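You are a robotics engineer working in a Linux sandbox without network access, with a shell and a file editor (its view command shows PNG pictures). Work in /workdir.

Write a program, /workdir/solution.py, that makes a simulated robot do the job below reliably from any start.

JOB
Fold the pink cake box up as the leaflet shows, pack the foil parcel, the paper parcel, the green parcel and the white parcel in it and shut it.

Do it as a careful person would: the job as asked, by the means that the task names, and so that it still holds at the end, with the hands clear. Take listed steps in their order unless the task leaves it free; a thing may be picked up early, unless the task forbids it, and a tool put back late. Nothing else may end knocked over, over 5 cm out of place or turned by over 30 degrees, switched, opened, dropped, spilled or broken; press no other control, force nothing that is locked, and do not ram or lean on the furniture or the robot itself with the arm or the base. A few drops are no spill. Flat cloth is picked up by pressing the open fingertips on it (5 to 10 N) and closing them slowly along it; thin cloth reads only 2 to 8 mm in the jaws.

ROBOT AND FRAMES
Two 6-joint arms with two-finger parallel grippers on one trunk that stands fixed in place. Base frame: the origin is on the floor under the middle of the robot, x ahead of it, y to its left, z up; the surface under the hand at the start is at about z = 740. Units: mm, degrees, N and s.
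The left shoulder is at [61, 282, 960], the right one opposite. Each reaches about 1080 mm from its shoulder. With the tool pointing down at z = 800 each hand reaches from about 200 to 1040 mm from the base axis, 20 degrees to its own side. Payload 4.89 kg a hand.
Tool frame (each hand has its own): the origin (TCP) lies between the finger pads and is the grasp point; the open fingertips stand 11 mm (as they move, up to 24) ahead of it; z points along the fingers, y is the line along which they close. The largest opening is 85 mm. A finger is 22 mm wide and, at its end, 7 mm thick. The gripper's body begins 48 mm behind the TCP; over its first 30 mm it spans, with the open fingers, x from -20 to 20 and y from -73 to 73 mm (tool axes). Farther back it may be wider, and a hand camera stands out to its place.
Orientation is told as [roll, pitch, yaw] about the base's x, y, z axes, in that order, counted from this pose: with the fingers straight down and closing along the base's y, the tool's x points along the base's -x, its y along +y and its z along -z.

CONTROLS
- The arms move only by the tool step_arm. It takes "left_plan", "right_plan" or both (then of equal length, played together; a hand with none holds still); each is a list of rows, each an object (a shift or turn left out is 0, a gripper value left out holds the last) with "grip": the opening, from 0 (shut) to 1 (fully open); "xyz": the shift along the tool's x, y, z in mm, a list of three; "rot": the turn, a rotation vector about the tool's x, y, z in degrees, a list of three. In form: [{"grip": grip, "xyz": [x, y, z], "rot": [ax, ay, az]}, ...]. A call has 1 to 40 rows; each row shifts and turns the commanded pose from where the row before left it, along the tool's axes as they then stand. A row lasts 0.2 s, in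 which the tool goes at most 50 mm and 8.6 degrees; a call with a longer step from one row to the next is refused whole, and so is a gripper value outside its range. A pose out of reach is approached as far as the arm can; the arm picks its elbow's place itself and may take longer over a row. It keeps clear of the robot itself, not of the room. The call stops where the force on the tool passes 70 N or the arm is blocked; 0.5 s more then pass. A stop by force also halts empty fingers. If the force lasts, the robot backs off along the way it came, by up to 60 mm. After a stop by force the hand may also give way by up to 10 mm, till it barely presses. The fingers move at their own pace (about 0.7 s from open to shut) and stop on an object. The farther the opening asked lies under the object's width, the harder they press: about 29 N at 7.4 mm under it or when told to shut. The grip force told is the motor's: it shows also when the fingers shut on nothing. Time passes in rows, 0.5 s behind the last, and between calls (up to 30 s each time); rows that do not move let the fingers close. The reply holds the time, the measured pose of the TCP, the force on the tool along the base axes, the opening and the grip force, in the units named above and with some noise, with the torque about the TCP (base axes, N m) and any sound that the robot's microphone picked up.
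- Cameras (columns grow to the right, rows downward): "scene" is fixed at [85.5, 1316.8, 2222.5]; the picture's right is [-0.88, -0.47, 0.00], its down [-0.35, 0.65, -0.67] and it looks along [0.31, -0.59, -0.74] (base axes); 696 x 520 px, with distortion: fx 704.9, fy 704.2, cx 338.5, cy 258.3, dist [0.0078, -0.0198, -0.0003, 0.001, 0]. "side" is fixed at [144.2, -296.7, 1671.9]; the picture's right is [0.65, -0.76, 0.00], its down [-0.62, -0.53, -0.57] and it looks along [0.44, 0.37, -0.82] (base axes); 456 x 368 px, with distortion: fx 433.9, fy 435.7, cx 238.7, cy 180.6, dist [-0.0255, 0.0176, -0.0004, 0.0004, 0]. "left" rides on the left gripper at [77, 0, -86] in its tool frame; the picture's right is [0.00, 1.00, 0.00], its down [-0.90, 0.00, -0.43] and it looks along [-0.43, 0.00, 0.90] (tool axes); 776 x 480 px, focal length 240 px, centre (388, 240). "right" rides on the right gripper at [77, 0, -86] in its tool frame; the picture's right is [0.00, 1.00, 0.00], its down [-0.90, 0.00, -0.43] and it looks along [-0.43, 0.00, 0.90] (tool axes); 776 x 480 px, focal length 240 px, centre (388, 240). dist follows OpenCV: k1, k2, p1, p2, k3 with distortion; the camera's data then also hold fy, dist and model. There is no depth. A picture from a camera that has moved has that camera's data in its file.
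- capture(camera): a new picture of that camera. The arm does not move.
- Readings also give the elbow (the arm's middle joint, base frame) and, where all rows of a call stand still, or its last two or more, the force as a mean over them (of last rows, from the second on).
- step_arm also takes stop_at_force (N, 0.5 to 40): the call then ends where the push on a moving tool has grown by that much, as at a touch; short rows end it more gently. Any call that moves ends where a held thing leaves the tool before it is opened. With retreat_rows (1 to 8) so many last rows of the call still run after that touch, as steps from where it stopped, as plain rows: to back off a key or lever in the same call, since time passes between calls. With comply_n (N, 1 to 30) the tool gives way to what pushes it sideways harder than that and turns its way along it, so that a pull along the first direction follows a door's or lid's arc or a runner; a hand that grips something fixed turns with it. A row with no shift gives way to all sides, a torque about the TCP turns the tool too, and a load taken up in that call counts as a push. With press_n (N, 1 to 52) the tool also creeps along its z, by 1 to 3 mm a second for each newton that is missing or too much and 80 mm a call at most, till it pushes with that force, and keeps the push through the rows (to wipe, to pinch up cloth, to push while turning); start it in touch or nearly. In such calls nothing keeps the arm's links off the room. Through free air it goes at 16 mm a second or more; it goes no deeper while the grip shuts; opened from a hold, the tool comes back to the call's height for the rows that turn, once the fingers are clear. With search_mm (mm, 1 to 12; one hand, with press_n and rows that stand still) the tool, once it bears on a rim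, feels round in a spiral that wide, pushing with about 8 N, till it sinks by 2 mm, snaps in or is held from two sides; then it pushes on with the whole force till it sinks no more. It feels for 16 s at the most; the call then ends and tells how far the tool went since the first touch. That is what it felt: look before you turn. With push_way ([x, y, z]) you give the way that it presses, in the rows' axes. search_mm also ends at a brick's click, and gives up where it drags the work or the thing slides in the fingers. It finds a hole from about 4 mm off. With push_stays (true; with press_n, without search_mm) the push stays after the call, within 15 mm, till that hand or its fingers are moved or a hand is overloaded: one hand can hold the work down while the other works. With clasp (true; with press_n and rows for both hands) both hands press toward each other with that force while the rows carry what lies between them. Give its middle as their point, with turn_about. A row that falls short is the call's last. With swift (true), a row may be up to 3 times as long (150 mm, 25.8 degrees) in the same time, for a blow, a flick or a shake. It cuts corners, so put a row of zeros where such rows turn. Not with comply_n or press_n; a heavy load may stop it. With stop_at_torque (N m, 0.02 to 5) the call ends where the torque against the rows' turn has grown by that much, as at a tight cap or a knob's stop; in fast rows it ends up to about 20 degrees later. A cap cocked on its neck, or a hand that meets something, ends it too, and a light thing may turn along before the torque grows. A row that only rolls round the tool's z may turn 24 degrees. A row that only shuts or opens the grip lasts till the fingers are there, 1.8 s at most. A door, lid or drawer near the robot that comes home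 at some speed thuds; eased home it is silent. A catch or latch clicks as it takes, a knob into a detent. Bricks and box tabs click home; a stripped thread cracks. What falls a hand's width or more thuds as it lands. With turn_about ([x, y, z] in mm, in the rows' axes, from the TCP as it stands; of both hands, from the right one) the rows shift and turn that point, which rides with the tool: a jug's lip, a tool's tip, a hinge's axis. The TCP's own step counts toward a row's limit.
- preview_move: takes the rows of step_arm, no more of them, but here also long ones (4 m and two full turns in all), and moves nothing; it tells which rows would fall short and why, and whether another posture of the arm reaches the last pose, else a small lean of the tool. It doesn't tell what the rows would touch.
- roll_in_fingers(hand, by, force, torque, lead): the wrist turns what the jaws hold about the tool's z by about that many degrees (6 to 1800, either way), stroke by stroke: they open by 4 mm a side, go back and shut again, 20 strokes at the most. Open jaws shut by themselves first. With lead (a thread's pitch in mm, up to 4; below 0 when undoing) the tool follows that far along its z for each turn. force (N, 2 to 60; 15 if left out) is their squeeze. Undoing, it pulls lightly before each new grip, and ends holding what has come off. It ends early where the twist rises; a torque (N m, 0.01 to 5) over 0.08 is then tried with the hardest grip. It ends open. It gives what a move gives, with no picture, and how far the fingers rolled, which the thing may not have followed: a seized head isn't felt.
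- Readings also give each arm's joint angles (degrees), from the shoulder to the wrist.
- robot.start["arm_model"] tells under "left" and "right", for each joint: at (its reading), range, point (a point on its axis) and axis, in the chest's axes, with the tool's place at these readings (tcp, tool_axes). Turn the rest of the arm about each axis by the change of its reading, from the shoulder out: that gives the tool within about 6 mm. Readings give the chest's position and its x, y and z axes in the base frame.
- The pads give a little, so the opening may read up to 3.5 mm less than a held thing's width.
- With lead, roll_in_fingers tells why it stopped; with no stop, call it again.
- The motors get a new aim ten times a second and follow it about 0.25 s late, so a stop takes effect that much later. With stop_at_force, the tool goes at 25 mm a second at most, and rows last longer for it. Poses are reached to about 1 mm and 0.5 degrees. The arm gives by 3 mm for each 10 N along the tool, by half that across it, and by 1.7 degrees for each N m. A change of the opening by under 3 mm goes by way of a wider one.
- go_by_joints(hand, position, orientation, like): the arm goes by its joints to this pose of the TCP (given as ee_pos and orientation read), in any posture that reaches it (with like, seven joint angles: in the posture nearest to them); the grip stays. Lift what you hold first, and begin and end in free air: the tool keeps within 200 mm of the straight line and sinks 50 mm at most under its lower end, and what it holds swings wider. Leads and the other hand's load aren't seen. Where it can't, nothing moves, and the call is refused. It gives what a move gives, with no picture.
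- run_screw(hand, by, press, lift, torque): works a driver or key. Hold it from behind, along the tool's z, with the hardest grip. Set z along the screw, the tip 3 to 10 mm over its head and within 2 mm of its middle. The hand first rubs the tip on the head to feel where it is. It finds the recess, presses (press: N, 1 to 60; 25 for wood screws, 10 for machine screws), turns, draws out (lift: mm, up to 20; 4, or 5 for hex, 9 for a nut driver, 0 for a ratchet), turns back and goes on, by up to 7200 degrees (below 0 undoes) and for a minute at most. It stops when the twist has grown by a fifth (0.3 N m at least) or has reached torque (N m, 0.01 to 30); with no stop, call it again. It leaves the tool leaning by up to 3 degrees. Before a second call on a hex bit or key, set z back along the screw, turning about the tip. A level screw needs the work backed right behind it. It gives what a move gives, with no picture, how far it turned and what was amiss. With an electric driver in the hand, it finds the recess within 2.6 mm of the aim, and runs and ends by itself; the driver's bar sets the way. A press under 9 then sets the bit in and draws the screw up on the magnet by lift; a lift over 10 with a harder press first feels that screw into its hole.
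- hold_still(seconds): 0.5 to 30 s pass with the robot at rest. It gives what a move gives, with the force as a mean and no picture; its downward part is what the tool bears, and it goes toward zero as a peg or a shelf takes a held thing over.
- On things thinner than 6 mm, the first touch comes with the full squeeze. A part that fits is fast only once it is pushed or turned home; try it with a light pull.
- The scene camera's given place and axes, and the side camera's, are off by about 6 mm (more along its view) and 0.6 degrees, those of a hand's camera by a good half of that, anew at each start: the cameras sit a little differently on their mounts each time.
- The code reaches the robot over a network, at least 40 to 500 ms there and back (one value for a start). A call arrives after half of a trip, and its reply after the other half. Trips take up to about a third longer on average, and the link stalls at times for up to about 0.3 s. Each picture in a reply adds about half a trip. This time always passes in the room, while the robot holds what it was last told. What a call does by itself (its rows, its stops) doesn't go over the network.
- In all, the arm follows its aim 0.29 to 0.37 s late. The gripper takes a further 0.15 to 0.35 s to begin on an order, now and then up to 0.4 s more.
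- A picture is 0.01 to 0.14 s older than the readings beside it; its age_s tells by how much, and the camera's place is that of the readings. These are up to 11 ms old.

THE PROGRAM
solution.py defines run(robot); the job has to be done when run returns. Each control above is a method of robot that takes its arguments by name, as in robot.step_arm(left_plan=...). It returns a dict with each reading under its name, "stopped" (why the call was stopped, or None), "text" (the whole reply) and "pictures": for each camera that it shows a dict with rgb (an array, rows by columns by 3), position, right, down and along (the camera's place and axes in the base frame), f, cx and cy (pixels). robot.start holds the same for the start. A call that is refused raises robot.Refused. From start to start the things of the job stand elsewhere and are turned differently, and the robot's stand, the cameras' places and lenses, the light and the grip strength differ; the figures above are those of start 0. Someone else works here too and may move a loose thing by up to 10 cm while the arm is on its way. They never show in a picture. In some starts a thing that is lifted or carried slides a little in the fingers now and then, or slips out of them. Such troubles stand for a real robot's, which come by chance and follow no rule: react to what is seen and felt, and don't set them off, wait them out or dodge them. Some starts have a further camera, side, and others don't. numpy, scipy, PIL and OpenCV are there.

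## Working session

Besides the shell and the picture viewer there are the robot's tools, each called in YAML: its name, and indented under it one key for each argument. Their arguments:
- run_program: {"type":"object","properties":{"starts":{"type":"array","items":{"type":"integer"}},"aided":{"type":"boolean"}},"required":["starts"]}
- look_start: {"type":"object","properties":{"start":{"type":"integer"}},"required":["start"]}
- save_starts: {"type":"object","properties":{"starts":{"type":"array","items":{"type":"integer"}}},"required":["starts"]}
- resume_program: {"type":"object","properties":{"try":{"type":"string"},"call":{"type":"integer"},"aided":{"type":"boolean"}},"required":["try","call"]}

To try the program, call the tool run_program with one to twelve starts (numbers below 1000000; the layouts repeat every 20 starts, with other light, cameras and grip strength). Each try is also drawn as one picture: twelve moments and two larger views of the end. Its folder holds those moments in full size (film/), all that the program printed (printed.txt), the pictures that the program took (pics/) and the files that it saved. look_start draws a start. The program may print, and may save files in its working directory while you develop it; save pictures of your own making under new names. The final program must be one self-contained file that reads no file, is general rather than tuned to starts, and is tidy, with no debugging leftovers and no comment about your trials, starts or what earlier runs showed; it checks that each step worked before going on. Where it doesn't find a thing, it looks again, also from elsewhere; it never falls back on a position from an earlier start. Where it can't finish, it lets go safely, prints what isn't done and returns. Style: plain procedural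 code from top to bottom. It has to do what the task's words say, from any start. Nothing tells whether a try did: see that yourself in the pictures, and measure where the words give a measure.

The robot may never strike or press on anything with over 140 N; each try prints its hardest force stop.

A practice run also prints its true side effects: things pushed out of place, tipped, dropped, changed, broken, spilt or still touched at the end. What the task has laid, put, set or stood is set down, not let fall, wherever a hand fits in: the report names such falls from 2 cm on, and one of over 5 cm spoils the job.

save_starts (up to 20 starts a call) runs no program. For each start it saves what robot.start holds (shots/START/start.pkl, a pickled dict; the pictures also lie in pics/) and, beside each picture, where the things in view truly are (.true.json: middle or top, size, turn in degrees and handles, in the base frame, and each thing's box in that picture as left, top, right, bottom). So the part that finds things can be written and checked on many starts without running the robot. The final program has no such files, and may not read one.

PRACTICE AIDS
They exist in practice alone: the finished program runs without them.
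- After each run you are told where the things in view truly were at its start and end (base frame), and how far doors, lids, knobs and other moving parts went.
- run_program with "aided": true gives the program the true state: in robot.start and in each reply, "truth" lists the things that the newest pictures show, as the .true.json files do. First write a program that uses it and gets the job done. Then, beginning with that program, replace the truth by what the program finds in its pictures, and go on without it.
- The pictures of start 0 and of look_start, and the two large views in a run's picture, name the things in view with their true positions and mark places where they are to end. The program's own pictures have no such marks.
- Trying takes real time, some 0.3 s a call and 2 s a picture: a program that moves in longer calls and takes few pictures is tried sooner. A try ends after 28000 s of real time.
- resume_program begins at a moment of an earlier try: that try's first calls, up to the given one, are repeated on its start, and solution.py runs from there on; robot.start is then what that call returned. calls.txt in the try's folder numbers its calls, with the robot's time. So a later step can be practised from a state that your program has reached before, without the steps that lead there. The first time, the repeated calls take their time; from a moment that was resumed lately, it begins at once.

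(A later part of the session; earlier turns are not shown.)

```bash
cd /workdir && cat src/f_fold.py
```

```text
# ---------------------------------------------------------------- leaflet step 2: front and back wall

def pry(hand, hinge, outward, length, axes, top=46):
    """Lifts a panel by the friction of a shut finger that presses on its edge."""
    def swing(first, last):
        def rim(angle):
            return length * (outward * cos(angle) + UP * sin(angle))
        start = tip_of(hand)
        press(hand, -outward, 14, [pose(start + rim(angle) - rim(first), axes) for angle in np.arange(last, first, -1.4)[::-1]])
        return tip_of(hand) - start

    outward = vec(*outward, 0)
    edge = vec(*hinge, 0) + outward * (length + 11)
    reach(hand, pose(edge + outward * 8 + UP * 35, axes, 0), 85)
    if move(hand, [pose(edge + outward * 8 + UP * 6, axes)], speed=5, stop_at_force=5):
        raise Trouble('the finger came down on something')
    if not move(hand, [pose(edge + outward * 7 - UP * 4, axes)], speed=0.7, stop_at_force=2):
        raise Trouble('the table was not felt')
    if not move(hand, [pose(edge - outward * 10 + UP * (tip_of(hand)[2] - 0.4), axes)], speed=0.6, stop_at_force=4):
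        return
    press(hand, -outward, 14)
    # The slant of the first stroke tells how far up the panel stood already.
    chord = swing(0, 22)
    angle = max(22, np.degrees(np.arctan2(-chord @ outward, chord[2])) + 7)
    if angle < top - 5:
        chord += swing(angle, top)
    if -chord @ outward > 0.75 * length:
        raise Trouble('the finger lost the edge')


def overhang(least=0):
    """How far the spot from which the front wall is pried lies beyond the table's safe part, or short of a least x."""
    x, y, _ = on_table(S.place, (-148, -55, 0))
    return max(np.polyval(S.front, y) + 12, least) - x


def pin_tray():
    """A shut finger holds the parcels' tray down, beside the parcels and away from the blank."""
    parcels = find_parcels(view_from('right', *S.cover[:2], 400, 0), S.cover, 220)
    if not parcels:
        raise Trouble('the tray was not found')
    middle = in_frame(S.place, np.mean([(*parcel.place[:2], 0) for parcel in parcels], axis=0))
    yaw = parcels[0].place[2] - S.place[2]
    spot = max((middle[:2] + way * vec(cos(yaw), sin(yaw)) for way in (-63, 63)), key=lambda spot: np.linalg.norm(spot - (150, 0)))
    hold_down('right', spot, tool(wrap(yaw + 90 - 30, 180) + 30), 9)


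def slide_blank():
    """Fingertips drag the flat blank out from under the tray, or away from the table's edge."""
    points = footprint()
    shifts = [vec(max(0, overhang(280) + 15) + dx, dy, 0) for dx in range(0, 41, 10) for dy in range(-55, 146, 10)]
    shift = min(shifts, key=lambda d: crowding(S.place + d, points) + np.linalg.norm(d))
    # The fingers slip on the card, the more so with the tray on it.
    shift = 1.35 * shift + unit(shift) * (10 if S.cover is None else 70)
    if S.cover is not None:
        pin_tray()
    hold_down('left', (110, 0), tool(90 - S.place[2], 0, 15), 20, opening=85)
    press('left', -UP, 20, [(S.aim['left'][0] + shift, S.aim['left'][1], None)])


def lift_front_wall():
    def at_edge(angle):
        return pose((-77 - 57 * cos(angle), -55, 1 + 57 * sin(angle)), tool())

    # The right hand comes and goes low, under the left arm.
    position, axes, _ = pose((-140, -55, 70), tool())
    aside = position + vec(30, -240, 0), axes, 0
    hold_down('left', (45, -55), tool(90, 28, 22) if S.place[2] < 40 else tool(-90, 32, 0), 30)
    move('right', [aside])
    try:
        pry('right', (-66, -55), (-1, 0), 63, tool())
        move('right', [at_edge(angle) for angle in range(55, 111, 5)], speed=5, stop_at_force=40)
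        wait(5)
        move('right', [at_edge(angle) for angle in range(100, 69, -10)] + [pose((-110, -55, 75), tool())], speed=5, stop_at_force=40)
    finally:
        move('right', [lifted(S.aim['right'], 90), pose((-130, -55, 78), tool()), aside])
    S.folds['front wall'] = 65


def carry_by_front_wall(goal, crease):
    """Pinches the raised front wall and slides the box to a place; there it may bend the wall over to set its crease."""
    def bent(angle):
        return pose(vec(-66, -40, 1) + 29 * vec(-cos(angle), 0, sin(angle)), turn((0, 1, 0), angle - 90) @ axes)

    axes = tool(90 if S.place[2] < 40 else -90)
    lean = 45 * cos(S.folds['front wall'])
    reach('right', pose((-66 - lean, -40, 30), axes, 85), 110)
    grip('right', 0)
    if not 1 < opening_of('right') < 4:
        raise Trouble('the front wall is not between the fingers')
    S.place[:2] = on_table(S.place, (-lean, 0, 0))[:2]
    S.folds['front wall'] = 88
    move('right', [pose((-66, -40, 30), axes, place=place) for place in free_route(S.place, goal)], speed=20, spin=6)
    S.place = goal.copy()
    if crease:
        move('right', [bent(angle) for angle in (100, 110, 120, 130, 140, 149)], spin=5)
        wait(20)
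        move('right', [bent(angle) for angle in (135, 120, 105, 90)], spin=5)
        S.folds.update({'left front ear': -8, 'right front ear': -8})
    else:
        move('right', [bent(85)])
    grip('right', 42)


def lift_wing():
    """Opens a gap under the right wing, by which the jaws can take it."""
    hold_down('left', (212, -15), tool(0, -10, 15), 30)
    pry('right', (212, -97.5), (0, -1), 57.5, tool(-90))
    move('right', [pose((212, -195, 40), tool(-90))], speed=10)
    S.folds['right wing'] = 25


def lift_lid():
    """Pinches the raised wing, and by it lifts the lid far enough for a finger to get under."""
    def by_wing(angle, opening=None):
        swing = turn((0, -1, 0), angle)
        return pose(vec(66, 0, 1) + swing @ (vec(146, -97.5, 0) + 26 * wing), swing @ axes, opening)

    wing = vec(0, -cos(60), sin(60))
    axes = pointing(-wing - vec(0.18, 0, 0), vec(-1, 0, 0))
    astride = shifted(by_wing(0), (0, -8, 2), 85)
    reach('right', backed(astride, 45, 85), 150)
    if move('right', [astride], speed=5, stop_at_force=5):
        raise Trouble('the fingers came down on something')
    move('right', [shifted(astride, opening=60)] + [by_wing(0, opening) for opening in (40, 20, 0, 0, 0)])
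    if not 1 < opening_of('right') < 4:
        raise Trouble('the wing is not between the fingers')
    move('right', [by_wing(angle) for angle in range(5, 51, 5)], speed=8)
    wait(5)
    move('right', [by_wing(angle) for angle in range(45, 24, -5)] + [by_wing(25, 45)] * 4, speed=8)
    move('right', [backed(S.aim['right'], 60)])
    S.folds.update({'back wall': 20, 'lid': 0, 'right wing': 30})


def fold_back_wall():
    """A finger under the lid swings it up, and then bends the back wall over to set its crease."""
    def behind(angle, radius=52, v=-50, to_u=25, to_v=-15):
        clear = 10 * min(1, angle / 20) * vec(sin(angle), 0, -cos(angle)) + UP * max(0, 9.5 - angle)
        return pose(vec(66 + radius * cos(angle), v, radius * sin(angle)) + clear, tool(-90, to_u, to_v), 0)

    hold_down('left', (-35, 0), tool(0, -15, 20), 25, slide=22)
    if lid_slope() < 12:
        lift_lid()
    if S.folds['back wall'] < 45:
        move('right', [lifted(S.aim['right'], 200), pose((212, -205, 150), tool(-90, 0, -38), 0), behind(10, 146, -190, 0, -38)])
        if move('right', [behind(5, 146, -140, 0, -45), behind(5, 146, -84, 0, -52)], speed=5, stop_at_force=8):
            raise Trouble('the finger did not get under the lid')
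        move('right', [behind(*step) for step in (
            (18, 148, -84, 3, -53), (30, 150, -84, 10, -53), (45, 150, -84, 20, -52), (60, 150, -84, 30, -48),
            (75, 150, -84, 35, -45), (90, 145, -84, 35, -42), (92, 60, -60, 30, -20), (100,))], speed=8)
    else:
        reach('right', pose((135, -215, 60), tool(-90, 25, -40), 0), 150)
        move('right', [pose((125, -60, 30), tool(-90, 35, -20)), behind(80), behind(100)], speed=8)
    move('right', [behind(angle) for angle in (109, 118, 127, 136, 145, 152, 160, 166)], speed=8)
    wait(20)
    move('right', [behind(angle) for angle in range(153, 80, -9)] + [pose((125, -60, 40), tool(-90, 35, -20))], speed=12)
    move('right', [pose((135, -215, 60), tool(-90, 25, -40))])
    S.folds.update({'back wall': 85, 'lid': -31, 'left back ear': -32, 'right back ear': -32})


# ---------------------------------------------------------------- leaflet step 3: ears

def fold_ear(s, end):
    """A shut finger sweeps the ear of the back (end 1) or front wall (end -1) inward."""
    hand = HAND[s]
    rising, inward, outward = vec(end * cos(82), 0, sin(82)), vec(-end * sin(82), 0, cos(82)), vec(0, s, 0)

    def against(angle, rise=0):
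        face = outward * sin(angle) - inward * cos(angle)
        tip = vec(end * 66, s * 103.5, 1 + rise) + rising * 18 + (outward * cos(angle) + inward * sin(angle)) * 46
        axes = tool(-90 * s, end * np.interp(angle, [-40, 0, 40, 90, 150], [12, 8, 0, -18, -28]),
                    s * np.interp(angle, [0, 60, 120, 170], [38, 33, 15, 5]))
        return pose(tip + face * (1 + np.hypot(7 * face[0], 11 * face[1])), axes, 0)

    first = -40 if end > 0 else -20
    beside = shifted(against(first), (end * 18, s * 4, 2), 0)
    reach(hand, shifted(beside, (0, s * 80, 30), 0), 110)
    move(hand, [beside])
    move(hand, [against(angle) for angle in range(first, 71, 10)], speed=12)
    for rise in (0, 4, 8):
        if not move(hand, [against(angle, rise) for angle in range(80, 141, 10)], speed=5, stop_at_force=5):
            break
        move(hand, [against(55)])
    else:
        raise Trouble('the ear is caught')
    wait(15)
    move(hand, [against(angle) for angle in range(130, 39, -10)], speed=12)
    move(hand, [shifted(S.aim[hand], (0, s * 50, 70))])


def fold_ears(s):
    hold_down(HAND[-s], (0, -s * 205), tool(90 * s, 0, -s * 20), 35, opening=85)
    for end, name in ((-1, f'{HAND[s]} front ear'), (1, f'{HAND[s]} back ear')):
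        if S.folds[name] < EAR_IN:
            fold_ear(s, end)
            S.folds[name] = 84


# ---------------------------------------------------------------- leaflet steps 4 and 5: side walls

def hold_floor(s):
    """The far hand pins the floor for work on this side."""
    hold_down(HAND[-s], (-4, -s * (15 if -s in S.locked else 24)), tool(0, 0, -s * 18), 28)


def raise_outer_wall(s):
    """Pries up the side's far end; a leaning finger then runs in under it like a ramp."""
    def under(v, z, lean):
        return pose((-8, s * v, z), tool(-90 * s, 0, s * lean))

    hand = HAND[s]
    hold_floor(s)
    if S.folds[f'{hand} outer wall'] < 15:
        pry(hand, (-8, s * 172), (0, s), 65.5, tool(-90 * s), top=53)
        wait(2)
        move(hand, [under(270, 45, 0)], speed=10)
    else:
        reach(hand, pose((-8, s * 270, 45), tool(-90 * s), 0), 150)
    move(hand, [under(262, 40, 38), under(255, 9.5, 38)], speed=10)
    if move(hand, [under(215, 10, 38)], speed=5, stop_at_force=8):
        raise Trouble('the finger did not get under the side wall')
    move(hand, [under(*step) for step in (
        (200, 11, 47), (185, 12, 47), (170, 15, 47), (152, 25, 47), (135, 40, 40), (122, 48, 30), (117, 50, 25))], speed=6)
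    wait(10)
    move(hand, [under(150, 35, 35), under(215, 40, 40), under(260, 90, 40)], speed=15)
    S.folds.update({f'{hand} outer wall': 55, f'{hand} inner wall': 22})


def roll_inner_wall(s):
    """Open jaws straddle the wall's ridge and close as they turn upright; the other hand presses the tabs home."""
    def astride(angle, out=0, up=0, slack=0):
        lean = (180 - angle) / 2
        opening = 100 * sin(lean) + 7 * cos(lean) - slack
        ridge = vec(0, s * (103.3 + out + slack / 2 * cos(lean)), 64 + up)
        tip = ridge + (50 * cos(lean) - 3.5 * sin(lean)) * vec(0, -s * sin(lean), -cos(lean))
        return pose(tip, tool(0, 0, s * lean), opening, tips(opening))

    def rolled(angle):
        out, slack = np.interp(angle, [100, 130, 170], [6, 4, 0]), np.interp(angle, [100, 160], [5, 0])
        return astride(angle, play * out, np.interp(angle, [90, 140, 180], [12 * (1 - play), 0, 6]), play * slack)

    hand, other, clicks = HAND[s], HAND[-s], S.clicks
    # An inner wall that has been rolled before no longer draws the outer one upright; the outer finger then has to.
    play = 0.2 if S.folds[f'{hand} wall top'] > 20 else 1
    hold_floor(s)
    reach(hand, astride(90, 160, 50), 160)
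    move(hand, [astride(90, 150, 25)])
    move(hand, [astride(90, *step) for step in ((95, 28), (55, 42), (28, 38), (10, 24), (3, 12), (7 * play, 14 - 10 * play, 3 * play))], speed=8)
    move(hand, [rolled(angle) for angle in (100, 110, 120, 130)], speed=3, spin=2.5)
    move(other, [backed(S.aim[other], 130)], speed=25)
    move(hand, [rolled(angle) for angle in (140, 150, 160, 170)], speed=3, spin=2.5)
    move(hand, [pose((0, s * 103.3, 26), tool(0, -38, 0), 12)], speed=5, spin=4)
    grip(hand, 8.5)
    if opening_of(hand) > 16:
        S.folds.update({f'{hand} wall top': 32, f'{hand} inner wall': 75})
        raise Trouble('the inner wall did not come down')
    axes = tool(45 * s, 8, -s * 25)
    move(other, [pose((36, s * 70, 125), axes, 0), pose((36, s * 101, 80), axes)], speed=20)
    move(other, [pose((36, s * 101, 55), axes)], speed=1, stop_at_force=3)
    # The tabs drop into their slots somewhere between a loose and a firm hold on the wall.
    for force, openings in ((20, (4, 9)), (32, (4, 9, 0, 7.5)), (12, (4,)), (45, (7.5, 0, 9)), (12, (0,)), (52, (8, 0, 7))):
        if S.clicks < clicks + 2:
            press(other, -UP, force, [S.aim[other]] * 6, push_stays=True)
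        for opening in openings:
            if S.clicks < clicks + 2:
                grip(hand, opening)
    if S.clicks > clicks or S.folds[f'{hand} outer wall'] > 80:
        S.locked.add(s)
        S.folds.update({f'{hand} {name}': 90 for name in ('outer wall', 'wall top', 'inner wall', 'front ear', 'back ear')})
    else:
        S.folds.update({f'{hand} wall top': 32, f'{hand} inner wall': 75})
    move(other, [pose((36, s * 70, 125), axes), pose((0, -s * 150, 200), axes)])
    grip(hand, 70)
    move(hand, [pose((0, s * 110, 125), tool(0, -20, 0))], speed=15)


def pinch_side_wall(s, lean=-20, spot=(-15, 42)):
    reach(HAND[s], pose((spot[0], s * 103.3, spot[1]), tool(0, lean, 0), 42), 130)
    grip(HAND[s], 0)
    if not 4 < opening_of(HAND[s]) < 10:
        raise Trouble('the side wall is not between the fingers')


def carry_by_side_wall(s, goal):
    pinch_side_wall(s)
    move(HAND[s], [pose((-15, s * 103.3, 42), tool(0, -20, 0), place=place) for place in free_route(S.place, goal)], speed=15, spin=4)
    S.place = goal.copy()


# ---------------------------------------------------------------- leaflet step 6: wings and tuck flap

def slope(angle):
    """The direction in the u-z plane that rises at this angle from +u."""
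    return vec(cos(angle), 0, sin(angle))


def lid_slope():
    return S.folds['back wall'] + S.folds['lid']


def on_lid(angle, distance):
    """A point on the middle line of the lid, when that stands at this slope."""
    return vec(69.5, 0, 65) + slope(angle) * distance


def bend_by_fork(hand, forked, first, top):
    """Nearly shut jaws take a panel and turn it about its crease, far enough for it to stay folded."""
    reach(hand, backed(forked(first), 70, 68), 290)
    move(hand, [shifted(forked(first), opening=68)])
    grip(hand, 4)
    move(hand, [forked(angle) for angle in np.linspace(first, top, 20)], speed=10, spin=4)
    wait(15)
    move(hand, [forked(angle) for angle in np.linspace(top, 0.59 * top, 10)], speed=10, spin=5)
    grip(hand, 26)
    move(hand, [backed(S.aim[hand], 70)])


def fold_wing(s):
    def forked(angle):
        wing = vec(0, s * cos(angle), 0) + slope(lid + 90) * sin(angle)
        return pose(on_lid(lid, 88) + vec(0, s * 97.5, 0) + wing * 32, pointing(-slope(lid) - wing, wing - slope(lid)))

    lid = max(58, lid_slope())
    pinch_side_wall(-s, -20 if s < 0 else -35)
    bend_by_fork(HAND[s], forked, S.folds[f'{HAND[s]} wing'], 154)
    S.folds[f'{HAND[s]} wing'] = 88


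def fold_flap():
    def forked(angle):
        lid = np.interp(angle, [0, 115], [58, 30])
        return pose(on_lid(lid, 129.6) + slope(lid + angle) * 32, pointing(-slope(lid + angle), vec(0, 1, 0)))

    pinch_side_wall(-1, -35)
    bend_by_fork('left', forked, S.folds['flap'], 115)
    S.folds.update({'flap': 64, 'lid': -35})


# ---------------------------------------------------------------- leaflet step 7: the lid

def jaws_at(rear_tip, back, opening):
    """Jaws that open along u: the rear finger's inner edge at a point, the hand's back at a slope."""
    return pose(rear_tip + slope(back + 90) * opening / 2, pointing(-slope(back), vec(0, 1, 0)), opening, tips(opening))


def behind_lid(angle, distance):
    return on_lid(angle, distance) + slope(angle - 90) * 0.8 + vec(1, 0, 0)


def over_crease(lid, flap, down_flap=38):
    """Jaws astride the flap's crease, the rear finger on the lid and the front one on the flap."""
    rear = behind_lid(lid, 85)
    span = behind_lid(lid, 129.6) + slope(lid + flap) * down_flap + slope(lid + flap - 90) * 0.8 - rear
    return jaws_at(rear, np.degrees(np.arctan2(span[2], span[0])) % 360 - 90, np.linalg.norm(span))


def swing_lid_over():
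    """While one hand holds the box, a finger pushes the lid over till the wings have gone in."""
    def pushing(lid):
        back = np.interp(lid, [50, 90, 125, 148], [78, 70, 58, 60])
        rear = behind_lid(lid, np.interp(lid, [70, 125], [112, 85])) if lid > back else behind_lid(lid, 131) - slope(back) * 18
        return jaws_at(rear + slope(back - 90) * 8, back, 0)

    pinch_side_wall(-1, -50, (-28, 52))
    first = min(lid_slope(), 110)
    reach('left', shifted(pushing(first), (25, 0, 0), 0), 290)
    move('left', [pushing(lid) for lid in np.linspace(first, 120, 14)], speed=10)
    move('left', [pushing(lid) for lid in (124, 128, 132)], speed=5)
    move('left', [jaws_at(behind_lid(132, 85), 41, opening) for opening in range(5, 81, 5)], speed=8, spin=4)
    move('left', [over_crease(132, 62), over_crease(134, 72)], speed=4, spin=3)
    back_off('right', 45)
    move('right', [pose((-60, -230, 110), tool(0, -20, -20))])


def shut_lid():
    """Jaws astride the crease curl the flap in behind the front wall; the rear finger then presses the lid down."""
    if lid_slope() < 125:
        swing_lid_over()
    elif lid_slope() < 160:
        reach('left', backed(over_crease(lid_slope(), 55), 30, 80), 250)
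    else:
        reach('left', jaws_at(vec(-2, 0, 110), 85, 78), 250)
    # A shut finger behind the back wall keeps the box from sliding away.
    aside, near = pose((110, -170, 70), tool(-90, 15, -35), 0), pose((100, -20, 45), tool(-90, 33, -38))
    reach('right', aside, 150)
    move('right', [near], speed=20)
    move('right', [shifted(near, (-24, 20, -7))], speed=4)
    if lid_slope() < 160:
        for lid, flap, down_flap in ((142, 80, 38), (148, 90, 38), (152, 104, 34), (158, 108, 30), (164, 102, 30)):
            move('left', [over_crease(lid, flap, down_flap)] * 3, speed=3, spin=2)
        for height, back, opening in ((84, 108, 54), (78, 98, 60), (73, 90, 68), (70, 85, 78)):
            move('left', [jaws_at(vec(-11, 0, height), back, opening)] * 3, speed=2, spin=2)
    move('left', [shifted(S.aim['left'], (0, 0, 55 - tip_of('left')[2]))], speed=1, stop_at_force=15)
    wait(20)
    move('left', [shifted(S.aim['left'], (0, 0, 25))], speed=3)
    move('right', [near, aside], speed=20)
    S.folds.update({'back wall': 90, 'lid': 90, 'flap': 90})
```

```bash
cd /workdir && cat src/h_run.py
```

```text
# ---------------------------------------------------------------- the job

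def astray():
    """How far the box is from where the hands work on it. With the lid half over it, it stays where it is."""
    return 0 if S.station is None or lid_slope() > 110 else np.linalg.norm((S.place - S.station) * (1, 1, 2))


def carry_to_station():
    if S.locked:
        carry_by_side_wall(max(S.locked), S.station)
    else:
        carry_by_front_wall(S.station, False)


def insist(what, is_done, act, check):
    """Acts, clears the hands and checks by a look, till the thing is seen to be done. A box that has strayed is first fetched back."""
    for _ in range(6):
        if is_done():
            return
        try:
            if astray() > 45:
                carry_to_station()
            else:
                act()
        except Trouble as trouble:
            print(f'While trying to {what}: {trouble}')
        let_go()
        try:
            check()
        except Trouble as trouble:
            raise GiveUp(f'{what}: {trouble}')
    if not is_done():
        raise GiveUp(what)


def fold(what, least, act, *also_moved):
    """A folding step: it is done when the creases named stand at their least angles."""
    insist(what, lambda: all(S.folds[name] >= angle for name, angle in least.items()), act, lambda: look([*least, *also_moved]))


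def bring_to(wish, *hand_spots):
    S.station = free_place(vec(*wish), footprint(*hand_spots))
    insist('move the box to where the hands can work on it', lambda: astray() < 16, carry_to_station, look)


def fold_end_walls():
    insist('slide the blank clear', lambda: overhang() < 0 and S.cover is None, slide_blank, survey)
    fold('lift the front wall', {'front wall': 45}, lift_front_wall)
    goal = free_place(vec(480, 240, -20), footprint((212, -205)))
    fold('fold the front wall', {'front wall': 79}, lambda: carry_by_front_wall(goal, True))
    bring_to(goal, (212, -205))
    fold('lift the right wing', {'right wing': 17}, lift_wing)
    fold('fold the back wall', {'back wall': 78}, fold_back_wall, 'lid', 'right wing')


def fold_sides():
    bring_to((510, 280, 0), (-8, -270), (-8, 280), (110, -220), (110, 230))
    for s, side in HAND.items():
        fold(f'fold in the {side} ears', {f'{side} front ear': EAR_IN, f'{side} back ear': EAR_IN}, lambda: fold_ears(s))
    for s, side in HAND.items():
        fold(f'raise the {side} wall', {f'{side} outer wall': 40}, lambda: raise_outer_wall(s))
    lock_side(-1)
    bring_to((520, 200, 0), (0, -150), (0, 260))
    lock_side(1)


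def lock_side(s):
    wall = f'{HAND[s]} outer wall'
    insist(f'lock the {HAND[s]} wall', lambda: s in S.locked and S.folds[wall] > 75, lambda: roll_inner_wall(s), lambda: look([wall]))


def fold_lid_parts():
    bring_to((465, 162, 10))
    for s in (-1, 1):
        fold(f'fold the {HAND[s]} wing', {f'{HAND[s]} wing': 78}, lambda: fold_wing(s), 'lid')
    fold('fold the tuck flap', {'flap': 50}, fold_flap, 'lid')


def stow(name, seat):
    """A parcel that has slipped into the box does not count: it is taken up again and set down."""
    def is_stowed():
        return S.set_down == name and any(abs(spot[2]) < 20 for spot in packed_between(seat - 18, seat + 18))

    stowed = S.packed
    insist(f'pack the {name} parcel', is_stowed, lambda: pack(name, seat, stowed), look_into_box)


def pack_parcels():
    """Each parcel is set down near the middle, where the jaws have room, and then pushed aside."""
    stow('foil', 35)
    stow('paper', -35)
    insist('make room in the box', lambda: not packed_between(-62, 62), spread_pair, look_into_box)
    stow('green', 8)
    insist('make room in the box', lambda: not packed_between(-50, 30), nudge_third, look_into_box)
    stow('white', -16)


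def run(robot):
    S.robot, S.reply, S.pressing, S.station = robot, robot.start, set(), None
    S.clicks, S.locked = 0, set()
    S.packed, S.set_down, S.cream = [], None, np.log([205, 195, 162])
    S.aim = {hand: measured(hand) for hand in HAND.values()}
    S.doubt = {hand: np.diag([1, 1, 1, 0.1, 0.1, 0.1]) for hand in HAND.values()}
    S.mount = {hand: np.zeros(6) for hand in HAND.values()}
    S.place, S.folds, S.seen_folds = np.zeros(3), dict.fromkeys(PANELS, 0.0), dict.fromkeys(PANELS, 0.0)
    try:
        survey()
        fold_end_walls()
        fold_sides()
        fold_lid_parts()
        pack_parcels()
        fold('shut the lid', {'lid': 85}, shut_lid)
        print('The box is folded, packed and shut.')
    except (GiveUp, Trouble) as reason:
        print(f'Not done, nor what follows it: {reason}')
        let_go()
        with contextlib.suppress(Trouble):
            travel({})
```

run_program:
  starts: [128,129,130,131,132,133,134,135,136,137,138,139]

```text
start 128: the program ran to its end; ended at 1437 s after 474 calls; force stops 0; side effects: none; picture: runs/056_start128/film.png
truly, at the start (base frame, mm): pink cake box middle [494.0, 174.0, 741.0], turned -88.0 degrees; foil parcel middle [523.0, -333.0, 754.0], turned -21.0 degrees; pink cake box inside top [498.0, 174.0, 742.0], turned -88.0 degrees; paper parcel middle [544.0, -274.0, 754.0], turned -22.0 degrees; green parcel middle [564.0, -215.0, 754.0], turned -23.0 degrees; white parcel middle [584.0, -157.0, 754.0], turned -24.0 degrees; serving tray middle [554.0, -245.0, 745.0], turned -22.0 degrees; red tea towel middle [408.0, -552.0, 758.0], its own corners [[400.0, -653.0, 741.0], [349.0, -539.0, 743.0], [368.0, -453.0, 745.0], [514.0, -544.0, 741.0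]], 21% lying open; blue dish cloth middle [640.0, -547.0, 759.0], its own corners [[735.0, -608.0, 743.0], [688.0, -516.0, 742.0], [603.0, -456.0, 741.0], [599.0, -658.0, 742.0]], 26% lying open; pink cake box back wall middle [592.0, 178.0, 741.0], turned to -0.0 degrees (shut 90.0, open 0.0); pink cake box right back ear middle [595.0, 45.0, 741.0], turned to 0.0 degrees (shut 90.0, open 0.0); pink cake box right outer wall middle [499.0, 36.0, 741.0], turned to 0.0 degrees (shut 90.0, open 0.0); pink cake box right wall top middle [500.0, 2.0, 741.0], turned to 0.0 degrees (shut 90.0, open 0.0); pink cake box lid middle [689.0, 181.0, 741.0], turned to 0.0 degrees (shut 90.0, open 0.0); pink cake box front wall middle [396.0, 170.0, 741.0], turned to 0.0 degrees (shut 90.0, open 0.0); pink cake box right lid wing middle [696.0, 60.0, 741.0], turned to 0.0 degrees (shut 90.0, open 0.0)
truly, at the end (base frame, mm): pink cake box middle [457.0, 148.0, 741.0], turned -78.0 degrees; foil parcel middle [444.0, 216.0, 752.0], turned 14.0 degrees; pink cake box inside top [461.0, 148.0, 742.0], turned -78.0 degrees; paper parcel middle [477.0, 74.0, 752.0], turned 12.0 degrees; green parcel middle [453.0, 182.0, 752.0], turned 14.0 degrees; white parcel middle [466.0, 129.0, 752.0], turned 13.0 degrees; pink cake box right wall top middle [478.0, 46.0, 805.0], turned to 83.5 degrees (shut 90.0, open 0.0); serving tray middle [554.0, -245.0, 745.0], turned -22.0 degrees; pink cake box right front ear middle [440.0, 38.0, 774.0], turned to 89.6 degrees (shut 90.0, open 0.0); pink cake box right lid wing middle [476.0, 52.0, 778.0], turned to 89.1 degrees (shut 90.0, open 0.0); pink cake box right outer wall middle [479.0, 44.0, 773.0], turned to 89.6 degrees (shut 90.0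, open 0.0); pink cake box right inner wall middle [478.0, 49.0, 774.0], turned to 95.8 degrees (shut 90.0, open 0.0); pink cake box right back ear middle [513.0, 54.0, 771.0], turned to 89.6 degrees (shut 90.0, open 0.0); pink cake box lid middle [457.0, 148.0, 803.0], turned to 90.6 degrees (shut 90.0, open 0.0)
truly, parts that move: pink cake box back wall turns from 90 (shut) to 0 (open) degrees: -0 at the start, -0.1 to 157.2 on the way, 91.2 at the end; pink cake box right back ear turns from 90 (shut) to 0 (open) degrees: 0 at the start, -57.2 to 138.5 on the way, 89.6 at the end; pink cake box right outer wall turns from 90 (shut) to 0 (open) degrees: 0 at the start, -0.1 to 90.4 on the way, 89.6 at the end; pink cake box right wall top turns from 90 (shut) to 0 (open) degrees: 0 at the start, -0.6 to 89.3 on the way, 83.5 at the end; pink cake box lid turns from 90 (shut) to 0 (open) degrees: 0 at the start, -55.8 to 90.6 on the way, 90.6 at the end; pink cake box front wall turns from 90 (shut) to 0 (open) degrees: 0 at the start, 0 to 149.3 on the way, 84.7 at the end; pink cake box right lid wing turns from 90 (shut) to 0 (open) degrees: 0 at the start, 0 to 144.5 on the way, 89.1 at the end; pink cake box right inner wall turns from 90 (shut) to 0 (open) degrees: 0 at the start, 0 to 126.6 on the way, 95.8 at the end
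The box is folded, packed and shut.

start 129: the program ran to its end; ended at 1567 s after 461 calls; force stops 0; side effects: none; picture: runs/056_start129/film.png
truly, at the start (base frame, mm): pink cake box middle [479.0, 164.0, 741.0], turned -120.0 degrees; foil parcel middle [494.0, -163.0, 754.0], turned -95.0 degrees; pink cake box inside top [482.0, 162.0, 742.0], turned -120.0 degrees; paper parcel middle [556.0, -166.0, 754.0], turned -96.0 degrees; green parcel middle [618.0, -170.0, 754.0], turned -97.0 degrees; white parcel middle [680.0, -174.0, 754.0], turned -98.0 degrees; pink cake box left back ear middle [628.0, 232.0, 741.0], turned to 0.0 degrees (shut 90.0, open 0.0); pink cake box left lid wing middle [710.0, 173.0, 741.0], turned to 0.0 degrees (shut 90.0, open 0.0); pink cake box back wall middle [564.0, 116.0, 741.0], turned to -0.0 degrees (shut 90.0, open 0.0); pink cake box left outer wall middle [547.0, 284.0, 741.0], turned to 0.0 degrees (shut 90.0, open 0.0); pink cake box lid middle [648.0, 68.0, 741.0], turned to 0.0 degrees (shut 90.0, open 0.0); pink cake box left wall top middle [564.0, 314.0, 741.0], turned to 0.0 degrees (shut 90.0, open 0.0); pink cake box left inner wall middle [580.0, 344.0, 741.0], turned to 0.0 degrees (shut 90.0, open 0.0); pink cake box tuck flap middle [730.0, 22.0, 741.0], turned to -0.0 degrees (shut 90.0, open 0.0); pink cake box left front ear middle [460.0, 328.0, 741.0], turned to -0.0 degrees (shut 90.0, open 0.0); serving tray middle [587.0, -169.0, 745.0], turned -96.0 degrees
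truly, at the end (base frame, mm): pink cake box middle [454.0, 149.0, 741.0], turned -79.0 degrees; pink cake box inside top [458.0, 149.0, 742.0], turned -79.0 degrees; green parcel middle [448.0, 184.0, 752.0], turned -168.0 degrees; white parcel middle [460.0, 132.0, 752.0], turned -169.0 degrees; pink cake box right wall top middle [475.0, 47.0, 805.0], turned to 82.4 degrees (shut 90.0, open 0.0); serving tray middle [587.0, -169.0, 745.0], turned -96.0 degrees; pink cake box right front ear middle [436.0, 39.0, 774.0], turned to 89.6 degrees (shut 90.0, open 0.0); pink cake box right lid wing middle [472.0, 52.0, 778.0], turned to 89.1 degrees (shut 90.0, open 0.0); pink cake box right outer wall middle [475.0, 45.0, 773.0], turned to 89.6 degrees (shut 90.0, open 0.0); pink cake box right inner wall middle [474.0, 50.0, 774.0], turned to 96.9 degrees (shut 90.0, open 0.0); pink cake box lid middle [454.0, 148.0, 803.0], turned to 90.6 degrees (shut 90.0, open 0.0)
truly, parts that move: pink cake box left back ear turns from 90 (shut) to 0 (open) degrees: 0 at the start, -30.5 to 138.9 on the way, 89.6 at the end; pink cake box left lid wing turns from 90 (shut) to 0 (open) degrees: 0 at the start, 0 to 145.5 on the way, 89.1 at the end; pink cake box back wall turns from 90 (shut) to 0 (open) degrees: -0 at the start, -0.1 to 156.8 on the way, 91.2 at the end; pink cake box left outer wall turns from 90 (shut) to 0 (open) degrees: 0 at the start, -0.1 to 90.4 on the way, 89.6 at the end; pink cake box lid turns from 90 (shut) to 0 (open) degrees: 0 at the start, -54.7 to 90.6 on the way, 90.6 at the end; pink cake box left wall top turns from 90 (shut) to 0 (open) degrees: 0 at the start, -0.6 to 89.9 on the way, 85.5 at the end; pink cake box left inner wall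 turns from 90 (shut) to 0 (open) degrees: 0 at the start, 0 to 130.9 on the way, 93.8 at the end; pink cake box tuck flap turns from 90 (shut) to 0 (open) degrees: -0 at the start, -11.4 to 114.2 on the way, 88.9 at the end
The box is folded, packed and shut.

start 130: the program ran to its end; ended at 1432 s after 465 calls; force stops 0; side effects: none; picture: runs/056_start130/film.png
truly, at the start (base frame, mm): pink cake box middle [551.0, 243.0, 741.0], turned 35.0 degrees; foil parcel middle [584.0, -204.0, 754.0], turned -6.0 degrees; pink cake box inside top [549.0, 247.0, 742.0], turned 35.0 degrees; paper parcel middle [589.0, -143.0, 754.0], turned -7.0 degrees; green parcel middle [593.0, -81.0, 754.0], turned -8.0 degrees; white parcel middle [598.0, -19.0, 754.0], turned -9.0 degrees; pink cake box right outer wall middle [664.0, 322.0, 741.0], turned to 0.0 degrees (shut 90.0, open 0.0); pink cake box right wall top middle [692.0, 342.0, 741.0], turned to 0.0 degrees (shut 90.0, open 0.0); pink cake box right back ear middle [605.0, 399.0, 741.0], turned to 0.0 degrees (shut 90.0, open 0.0); pink cake box right inner wall middle [720.0, 361.0, 741.0], turned to 0.0 degrees (shut 90.0, open 0.0); pink cake box right front ear middle [715.0, 240.0, 741.0], turned to -0.0 degrees (shut 90.0, open 0.0); pink cake box back wall middle [495.0, 324.0, 741.0], turned to -0.0 degrees (shut 90.0, open 0.0); pink cake box front wall middle [607.0, 163.0, 741.0], turned to 0.0 degrees (shut 90.0, open 0.0); serving tray middle [591.0, -112.0, 745.0], turned -7.0 degrees; pink cake box right lid wing middle [539.0, 475.0, 741.0], turned to 0.0 degrees (shut 90.0, open 0.0); pink cake box lid middle [440.0, 404.0, 741.0], turned to 0.0 degrees (shut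 90.0, open 0.0)
truly, at the end (base frame, mm): pink cake box middle [458.0, 156.0, 741.0], turned -80.0 degrees; foil parcel middle [445.0, 226.0, 752.0], turned 13.0 degrees; pink cake box inside top [461.0, 157.0, 742.0], turned -80.0 degrees; paper parcel middle [475.0, 86.0, 752.0], turned 10.0 degrees; green parcel middle [454.0, 192.0, 752.0], turned 13.0 degrees; white parcel middle [465.0, 140.0, 752.0], turned 11.0 degrees; pink cake box right wall top middle [476.0, 54.0, 805.0], turned to 85.4 degrees (shut 90.0, open 0.0); serving tray middle [591.0, -112.0, 745.0], turned -7.0 degrees; pink cake box right front ear middle [438.0, 47.0, 774.0], turned to 89.6 degrees (shut 90.0, open 0.0); pink cake box right outer wall middle [477.0, 52.0, 773.0], turned to 89.6 degrees (shut 90.0, open 0.0); pink cake box right lid wing middle [474.0, 59.0, 778.0], turned to 89.1 degrees (shut 90.0, open 0.0); pink cake box right inner wall middle [476.0, 57.0, 774.0], turned to 94.0 degrees (shut 90.0, open 0.0); red tea towel middle [408.0, -402.0, 758.0], its own corners [[400.0, -503.0, 741.0], [349.0, -390.0, 743.0], [368.0, -303.0, 745.0], [514.0, -394.0, 741.0]], 21% lying open; pink cake box right back ear middle [512.0, 61.0, 771.0], turned to 89.6 degrees (shut 90.0, open 0.0); cake box leaflet middle [783.0, 690.0, 873.0], turned -87.0 degrees; pink cake box lid middle [457.0, 156.0, 803.0], turned to 90.6 degrees (shut 90.0, open 0.0)
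truly, parts that move: pink cake box right outer wall turns from 90 (shut) to 0 (open) degrees: 0 at the start, -0.2 to 90.4 on the way, 89.6 at the end; pink cake box right wall top turns from 90 (shut) to 0 (open) degrees: 0 at the start, -0.6 to 91.2 on the way, 85.4 at the end; pink cake box right back ear turns from 90 (shut) to 0 (open) degrees: 0 at the start, -54.2 to 139.1 on the way, 89.6 at the end; pink cake box right inner wall turns from 90 (shut) to 0 (open) degrees: 0 at the start, 0 to 124.8 on the way, 94 at the end; pink cake box right front ear turns from 90 (shut) to 0 (open) degrees: -0 at the start, -19.6 to 142.3 on the way, 89.6 at the end; pink cake box back wall turns from 90 (shut) to 0 (open) degrees: -0 at the start, -0.1 to 156.4 on the way, 91.2 at the end; pink cake box front wall turns from 90 (shut) to 0 (open) degrees: 0 at the start, 0 to 149.1 on the way, 84.9 at the end; pink cake box right lid wing turns from 90 (shut) to 0 (open) degrees: 0 at the start, 0 to 145.2 on the way, 89.1 at the end
The box is folded, packed and shut.

start 131: the program ran to its end; ended at 1471 s after 484 calls; force stops 0; side effects: none; picture: runs/056_start131/film.png
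truly, at the start (base frame, mm): pink cake box middle [482.0, 299.0, 741.0], turned -103.0 degrees; foil parcel middle [565.0, -64.0, 754.0], turned 171.0 degrees; pink cake box inside top [486.0, 298.0, 742.0], turned -103.0 degrees; paper parcel middle [557.0, -126.0, 754.0], turned 170.0 degrees; green parcel middle [549.0, -187.0, 754.0], turned 169.0 degrees; white parcel middle [541.0, -249.0, 754.0], turned 168.0 degrees; serving tray middle [552.0, -156.0, 745.0], turned 170.0 degrees; pink cake box back wall middle [578.0, 277.0, 741.0], turned to -0.0 degrees (shut 90.0, open 0.0); pink cake box lid middle [672.0, 256.0, 741.0], turned to 0.0 degrees (shut 90.0, open 0.0); pink cake box left back ear middle [605.0, 408.0, 741.0], turned to 0.0 degrees (shut 90.0, open 0.0); pink cake box left lid wing middle [701.0, 375.0, 741.0], turned to 0.0 degrees (shut 90.0, open 0.0); pink cake box right back ear middle [547.0, 148.0, 741.0], turned to 0.0 degrees (shut 90.0, open 0.0); pink cake box right lid wing middle [648.0, 137.0, 741.0], turned to 0.0 degrees (shut 90.0, open 0.0); pink cake box tuck flap middle [764.0, 236.0, 741.0], turned to -0.0 degrees (shut 90.0, open 0.0); pink cake box left outer wall middle [512.0, 433.0, 741.0], turned to 0.0 degrees (shut 90.0, open 0.0); blue dish cloth middle [690.0, -448.0, 759.0], its own corners [[785.0, -509.0, 743.0], [738.0, -417.0, 742.0], [653.0, -357.0, 741.0], [648.0, -558.0, 742.0]], 26% lying open
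truly, at the end (base frame, mm): pink cake box middle [451.0, 152.0, 741.0], turned -79.0 degrees; foil parcel middle [440.0, 222.0, 752.0], turned -168.0 degrees; pink cake box inside top [455.0, 153.0, 742.0], turned -79.0 degrees; paper parcel middle [469.0, 83.0, 752.0], turned -170.0 degrees; green parcel middle [447.0, 186.0, 752.0], turned -168.0 degrees; white parcel middle [457.0, 135.0, 752.0], turned -169.0 degrees; pink cake box right wall top middle [471.0, 50.0, 805.0], turned to 81.1 degrees (shut 90.0, open 0.0); serving tray middle [552.0, -156.0, 745.0], turned 170.0 degrees; pink cake box right front ear middle [433.0, 43.0, 774.0], turned to 89.6 degrees (shut 90.0, open 0.0); pink cake box right outer wall middle [472.0, 48.0, 773.0], turned to 89.6 degrees (shut 90.0, open 0.0); pink cake box right lid wing middle [469.0, 56.0, 778.0], turned to 89.7 degrees (shut 90.0, open 0.0); pink cake box right inner wall middle [471.0, 53.0, 774.0], turned to 98.2 degrees (shut 90.0, open 0.0); pink cake box right back ear middle [506.0, 57.0, 771.0], turned to 89.6 degrees (shut 90.0, open 0.0); red tea towel middle [458.0, -452.0, 758.0], its own corners [[450.0, -553.0, 741.0], [399.0, -440.0, 743.0], [418.0, -353.0, 745.0], [564.0, -444.0, 741.0]], 21% lying open; pink cake box lid middle [451.0, 152.0, 803.0], turned to 90.6 degrees (shut 90.0, open 0.0)
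truly, parts that move: pink cake box back wall turns from 90 (shut) to 0 (open) degrees: -0 at the start, -0.1 to 156.1 on the way, 91.2 at the end; pink cake box lid turns from 90 (shut) to 0 (open) degrees: 0 at the start, -53.5 to 90.6 on the way, 90.6 at the end; pink cake box left back ear turns from 90 (shut) to 0 (open) degrees: 0 at the start, -28.7 to 137 on the way, 89.6 at the end; pink cake box left lid wing turns from 90 (shut) to 0 (open) degrees: 0 at the start, 0 to 149.7 on the way, 89.3 at the end; pink cake box right back ear turns from 90 (shut) to 0 (open) degrees: 0 at the start, -53 to 137 on the way, 89.6 at the end; pink cake box right lid wing turns from 90 (shut) to 0 (open) degrees: 0 at the start, 0 to 150.5 on the way, 89.7 at the end; pink cake box tuck flap turns from 90 (shut) to 0 (open) degrees: -0 at the start, -23.8 to 117.3 on the way, 88.9 at the end; pink cake box left outer wall turns from 90 (shut) to 0 (open) degrees: 0 at the start, -0.5 to 90.4 on the way, 89.6 at the end
The box is folded, packed and shut.

start 132: the program ran to its end; ended at 1545 s after 475 calls; force stops 0; side effects: none; picture: runs/056_start132/film.png
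truly, at the start (base frame, mm): pink cake box middle [512.0, 260.0, 741.0], turned -121.0 degrees; foil parcel middle [760.0, -190.0, 754.0], turned 54.0 degrees; pink cake box inside top [515.0, 258.0, 742.0], turned -121.0 degrees; paper parcel middle [708.0, -155.0, 754.0], turned 53.0 degrees; green parcel middle [657.0, -120.0, 754.0], turned 52.0 degrees; white parcel middle [606.0, -85.0, 754.0], turned 51.0 degrees; pink cake box left outer wall middle [582.0, 379.0, 741.0], turned to 0.0 degrees (shut 90.0, open 0.0); pink cake box left wall top middle [600.0, 408.0, 741.0], turned to 0.0 degrees (shut 90.0, open 0.0); pink cake box left back ear middle [663.0, 325.0, 741.0], turned to 0.0 degrees (shut 90.0, open 0.0); pink cake box left inner wall middle [617.0, 437.0, 741.0], turned to 0.0 degrees (shut 90.0, open 0.0); pink cake box left front ear middle [497.0, 424.0, 741.0], turned to -0.0 degrees (shut 90.0, open 0.0); pink cake box back wall middle [596.0, 210.0, 741.0], turned to -0.0 degrees (shut 90.0, open 0.0); pink cake box front wall middle [428.0, 310.0, 741.0], turned to 0.0 degrees (shut 90.0, open 0.0); pink cake box left lid wing middle [743.0, 264.0, 741.0], turned to 0.0 degrees (shut 90.0, open 0.0); serving tray middle [683.0, -137.0, 745.0], turned 53.0 degrees; pink cake box lid middle [679.0, 161.0, 741.0], turned to 0.0 degrees (shut 90.0, open 0.0)
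truly, at the end (base frame, mm): pink cake box middle [461.0, 155.0, 741.0], turned -78.0 degrees; foil parcel middle [449.0, 225.0, 752.0], turned 13.0 degrees; pink cake box inside top [465.0, 156.0, 742.0], turned -78.0 degrees; paper parcel middle [478.0, 86.0, 752.0], turned 11.0 degrees; green parcel middle [453.0, 188.0, 752.0], turned 13.0 degrees; white parcel middle [468.0, 138.0, 752.0], turned 12.0 degrees; pink cake box right wall top middle [482.0, 54.0, 805.0], turned to 83.2 degrees (shut 90.0, open 0.0); pink cake box right front ear middle [444.0, 46.0, 774.0], turned to 89.6 degrees (shut 90.0, open 0.0); pink cake box right lid wing middle [479.0, 59.0, 778.0], turned to 89.1 degrees (shut 90.0, open 0.0); pink cake box right outer wall middle [483.0, 51.0, 773.0], turned to 89.6 degrees (shut 90.0, open 0.0); pink cake box right inner wall middle [482.0, 56.0, 774.0], turned to 96.2 degrees (shut 90.0, open 0.0); pink cake box right back ear middle [517.0, 61.0, 771.0], turned to 89.6 degrees (shut 90.0, open 0.0); serving tray middle [683.0, -137.0, 745.0], turned 53.0 degrees; red tea towel middle [458.0, -452.0, 758.0], its own corners [[450.0, -553.0, 741.0], [399.0, -440.0, 743.0], [418.0, -353.0, 745.0], [564.0, -444.0, 741.0]], 21% lying open; pink cake box lid middle [461.0, 155.0, 803.0], turned to 90.6 degrees (shut 90.0, open 0.0)
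truly, parts that move: pink cake box left outer wall turns from 90 (shut) to 0 (open) degrees: 0 at the start, -0.1 to 90.4 on the way, 89.5 at the end; pink cake box left wall top turns from 90 (shut) to 0 (open) degrees: 0 at the start, -0.6 to 91.7 on the way, 88.4 at the end; pink cake box left back ear turns from 90 (shut) to 0 (open) degrees: 0 at the start, -25.7 to 140.2 on the way, 89.6 at the end; pink cake box left inner wall turns from 90 (shut) to 0 (open) degrees: 0 at the start, 0 to 130 on the way, 90.8 at the end; pink cake box left front ear turns from 90 (shut) to 0 (open) degrees: -0 at the start, -17.7 to 141.6 on the way, 89.6 at the end; pink cake box back wall turns from 90 (shut) to 0 (open) degrees: -0 at the start, -0.1 to 154.9 on the way, 91.2 at the end; pink cake box front wall turns from 90 (shut) to 0 (open) degrees: 0 at the start, 0 to 148.4 on the way, 84.8 at the end; pink cake box left lid wing turns from 90 (shut) to 0 (open) degrees: 0 at the start, 0 to 148.2 on the way, 89.1 at the end
The box is folded, packed and shut.

start 133: the program ran to its end; ended at 1509 s after 502 calls; force stops 0; side effects: none; picture: runs/056_start133/film.png
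truly, at the start (base frame, mm): pink cake box middle [422.0, 107.0, 741.0], turned -124.0 degrees; foil parcel middle [492.0, -184.0, 756.0], turned -96.0 degrees; pink cake box inside top [426.0, 105.0, 742.0], turned -124.0 degrees; paper parcel middle [554.0, -189.0, 756.0], turned -97.0 degrees; green parcel middle [616.0, -193.0, 755.0], turned -98.0 degrees; white parcel middle [678.0, -198.0, 755.0], turned -99.0 degrees; blue dish cloth middle [590.0, -548.0, 759.0], its own corners [[685.0, -609.0, 743.0], [638.0, -517.0, 742.0], [553.0, -457.0, 741.0], [548.0, -658.0, 742.0]], 26% lying open; pink cake box left back ear middle [577.0, 163.0, 741.0], turned to -0.0 degrees (shut 90.0, open 0.0); pink cake box back wall middle [503.0, 52.0, 741.0], turned to 0.0 degrees (shut 90.0, open 0.0); pink cake box left lid wing middle [654.0, 97.0, 741.0], turned to -0.0 degrees (shut 90.0, open 0.0); pink cake box lid middle [583.0, -3.0, 741.0], turned to -0.1 degrees (shut 90.0, open 0.0); pink cake box left outer wall middle [500.0, 221.0, 741.0], turned to -0.0 degrees (shut 90.0, open 0.0); pink cake box left wall top middle [519.0, 250.0, 741.0], turned to 0.0 degrees (shut 90.0, open 0.0); pink cake box left inner wall middle [538.0, 278.0, 741.0], turned to 0.0 degrees (shut 90.0, open 0.0); serving tray middle [585.0, -191.0, 747.0], turned -97.0 degrees; pink cake box tuck flap middle [661.0, -55.0, 741.0], turned to 0.1 degrees (shut 90.0, open 0.0)
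truly, at the end (base frame, mm): pink cake box middle [456.0, 153.0, 741.0], turned -79.0 degrees; foil parcel middle [446.0, 223.0, 752.0], turned -168.0 degrees; pink cake box inside top [460.0, 154.0, 742.0], turned -79.0 degrees; paper parcel middle [475.0, 79.0, 752.0], turned -170.0 degrees; green parcel middle [455.0, 189.0, 752.0], turned -168.0 degrees; white parcel middle [466.0, 135.0, 752.0], turned -169.0 degrees; pink cake box right wall top middle [475.0, 51.0, 805.0], turned to 83.7 degrees (shut 90.0, open 0.0); serving tray middle [585.0, -191.0, 745.0], turned -97.0 degrees; pink cake box right front ear middle [437.0, 44.0, 774.0], turned to 89.6 degrees (shut 90.0, open 0.0); pink cake box right lid wing middle [473.0, 56.0, 778.0], turned to 89.1 degrees (shut 90.0, open 0.0); pink cake box right outer wall middle [476.0, 49.0, 773.0], turned to 89.6 degrees (shut 90.0, open 0.0); pink cake box right inner wall middle [475.0, 54.0, 774.0], turned to 95.7 degrees (shut 90.0, open 0.0); pink cake box right back ear middle [510.0, 58.0, 771.0], turned to 89.6 degrees (shut 90.0, open 0.0); pink cake box lid middle [456.0, 153.0, 803.0], turned to 90.6 degrees (shut 90.0, open 0.0)
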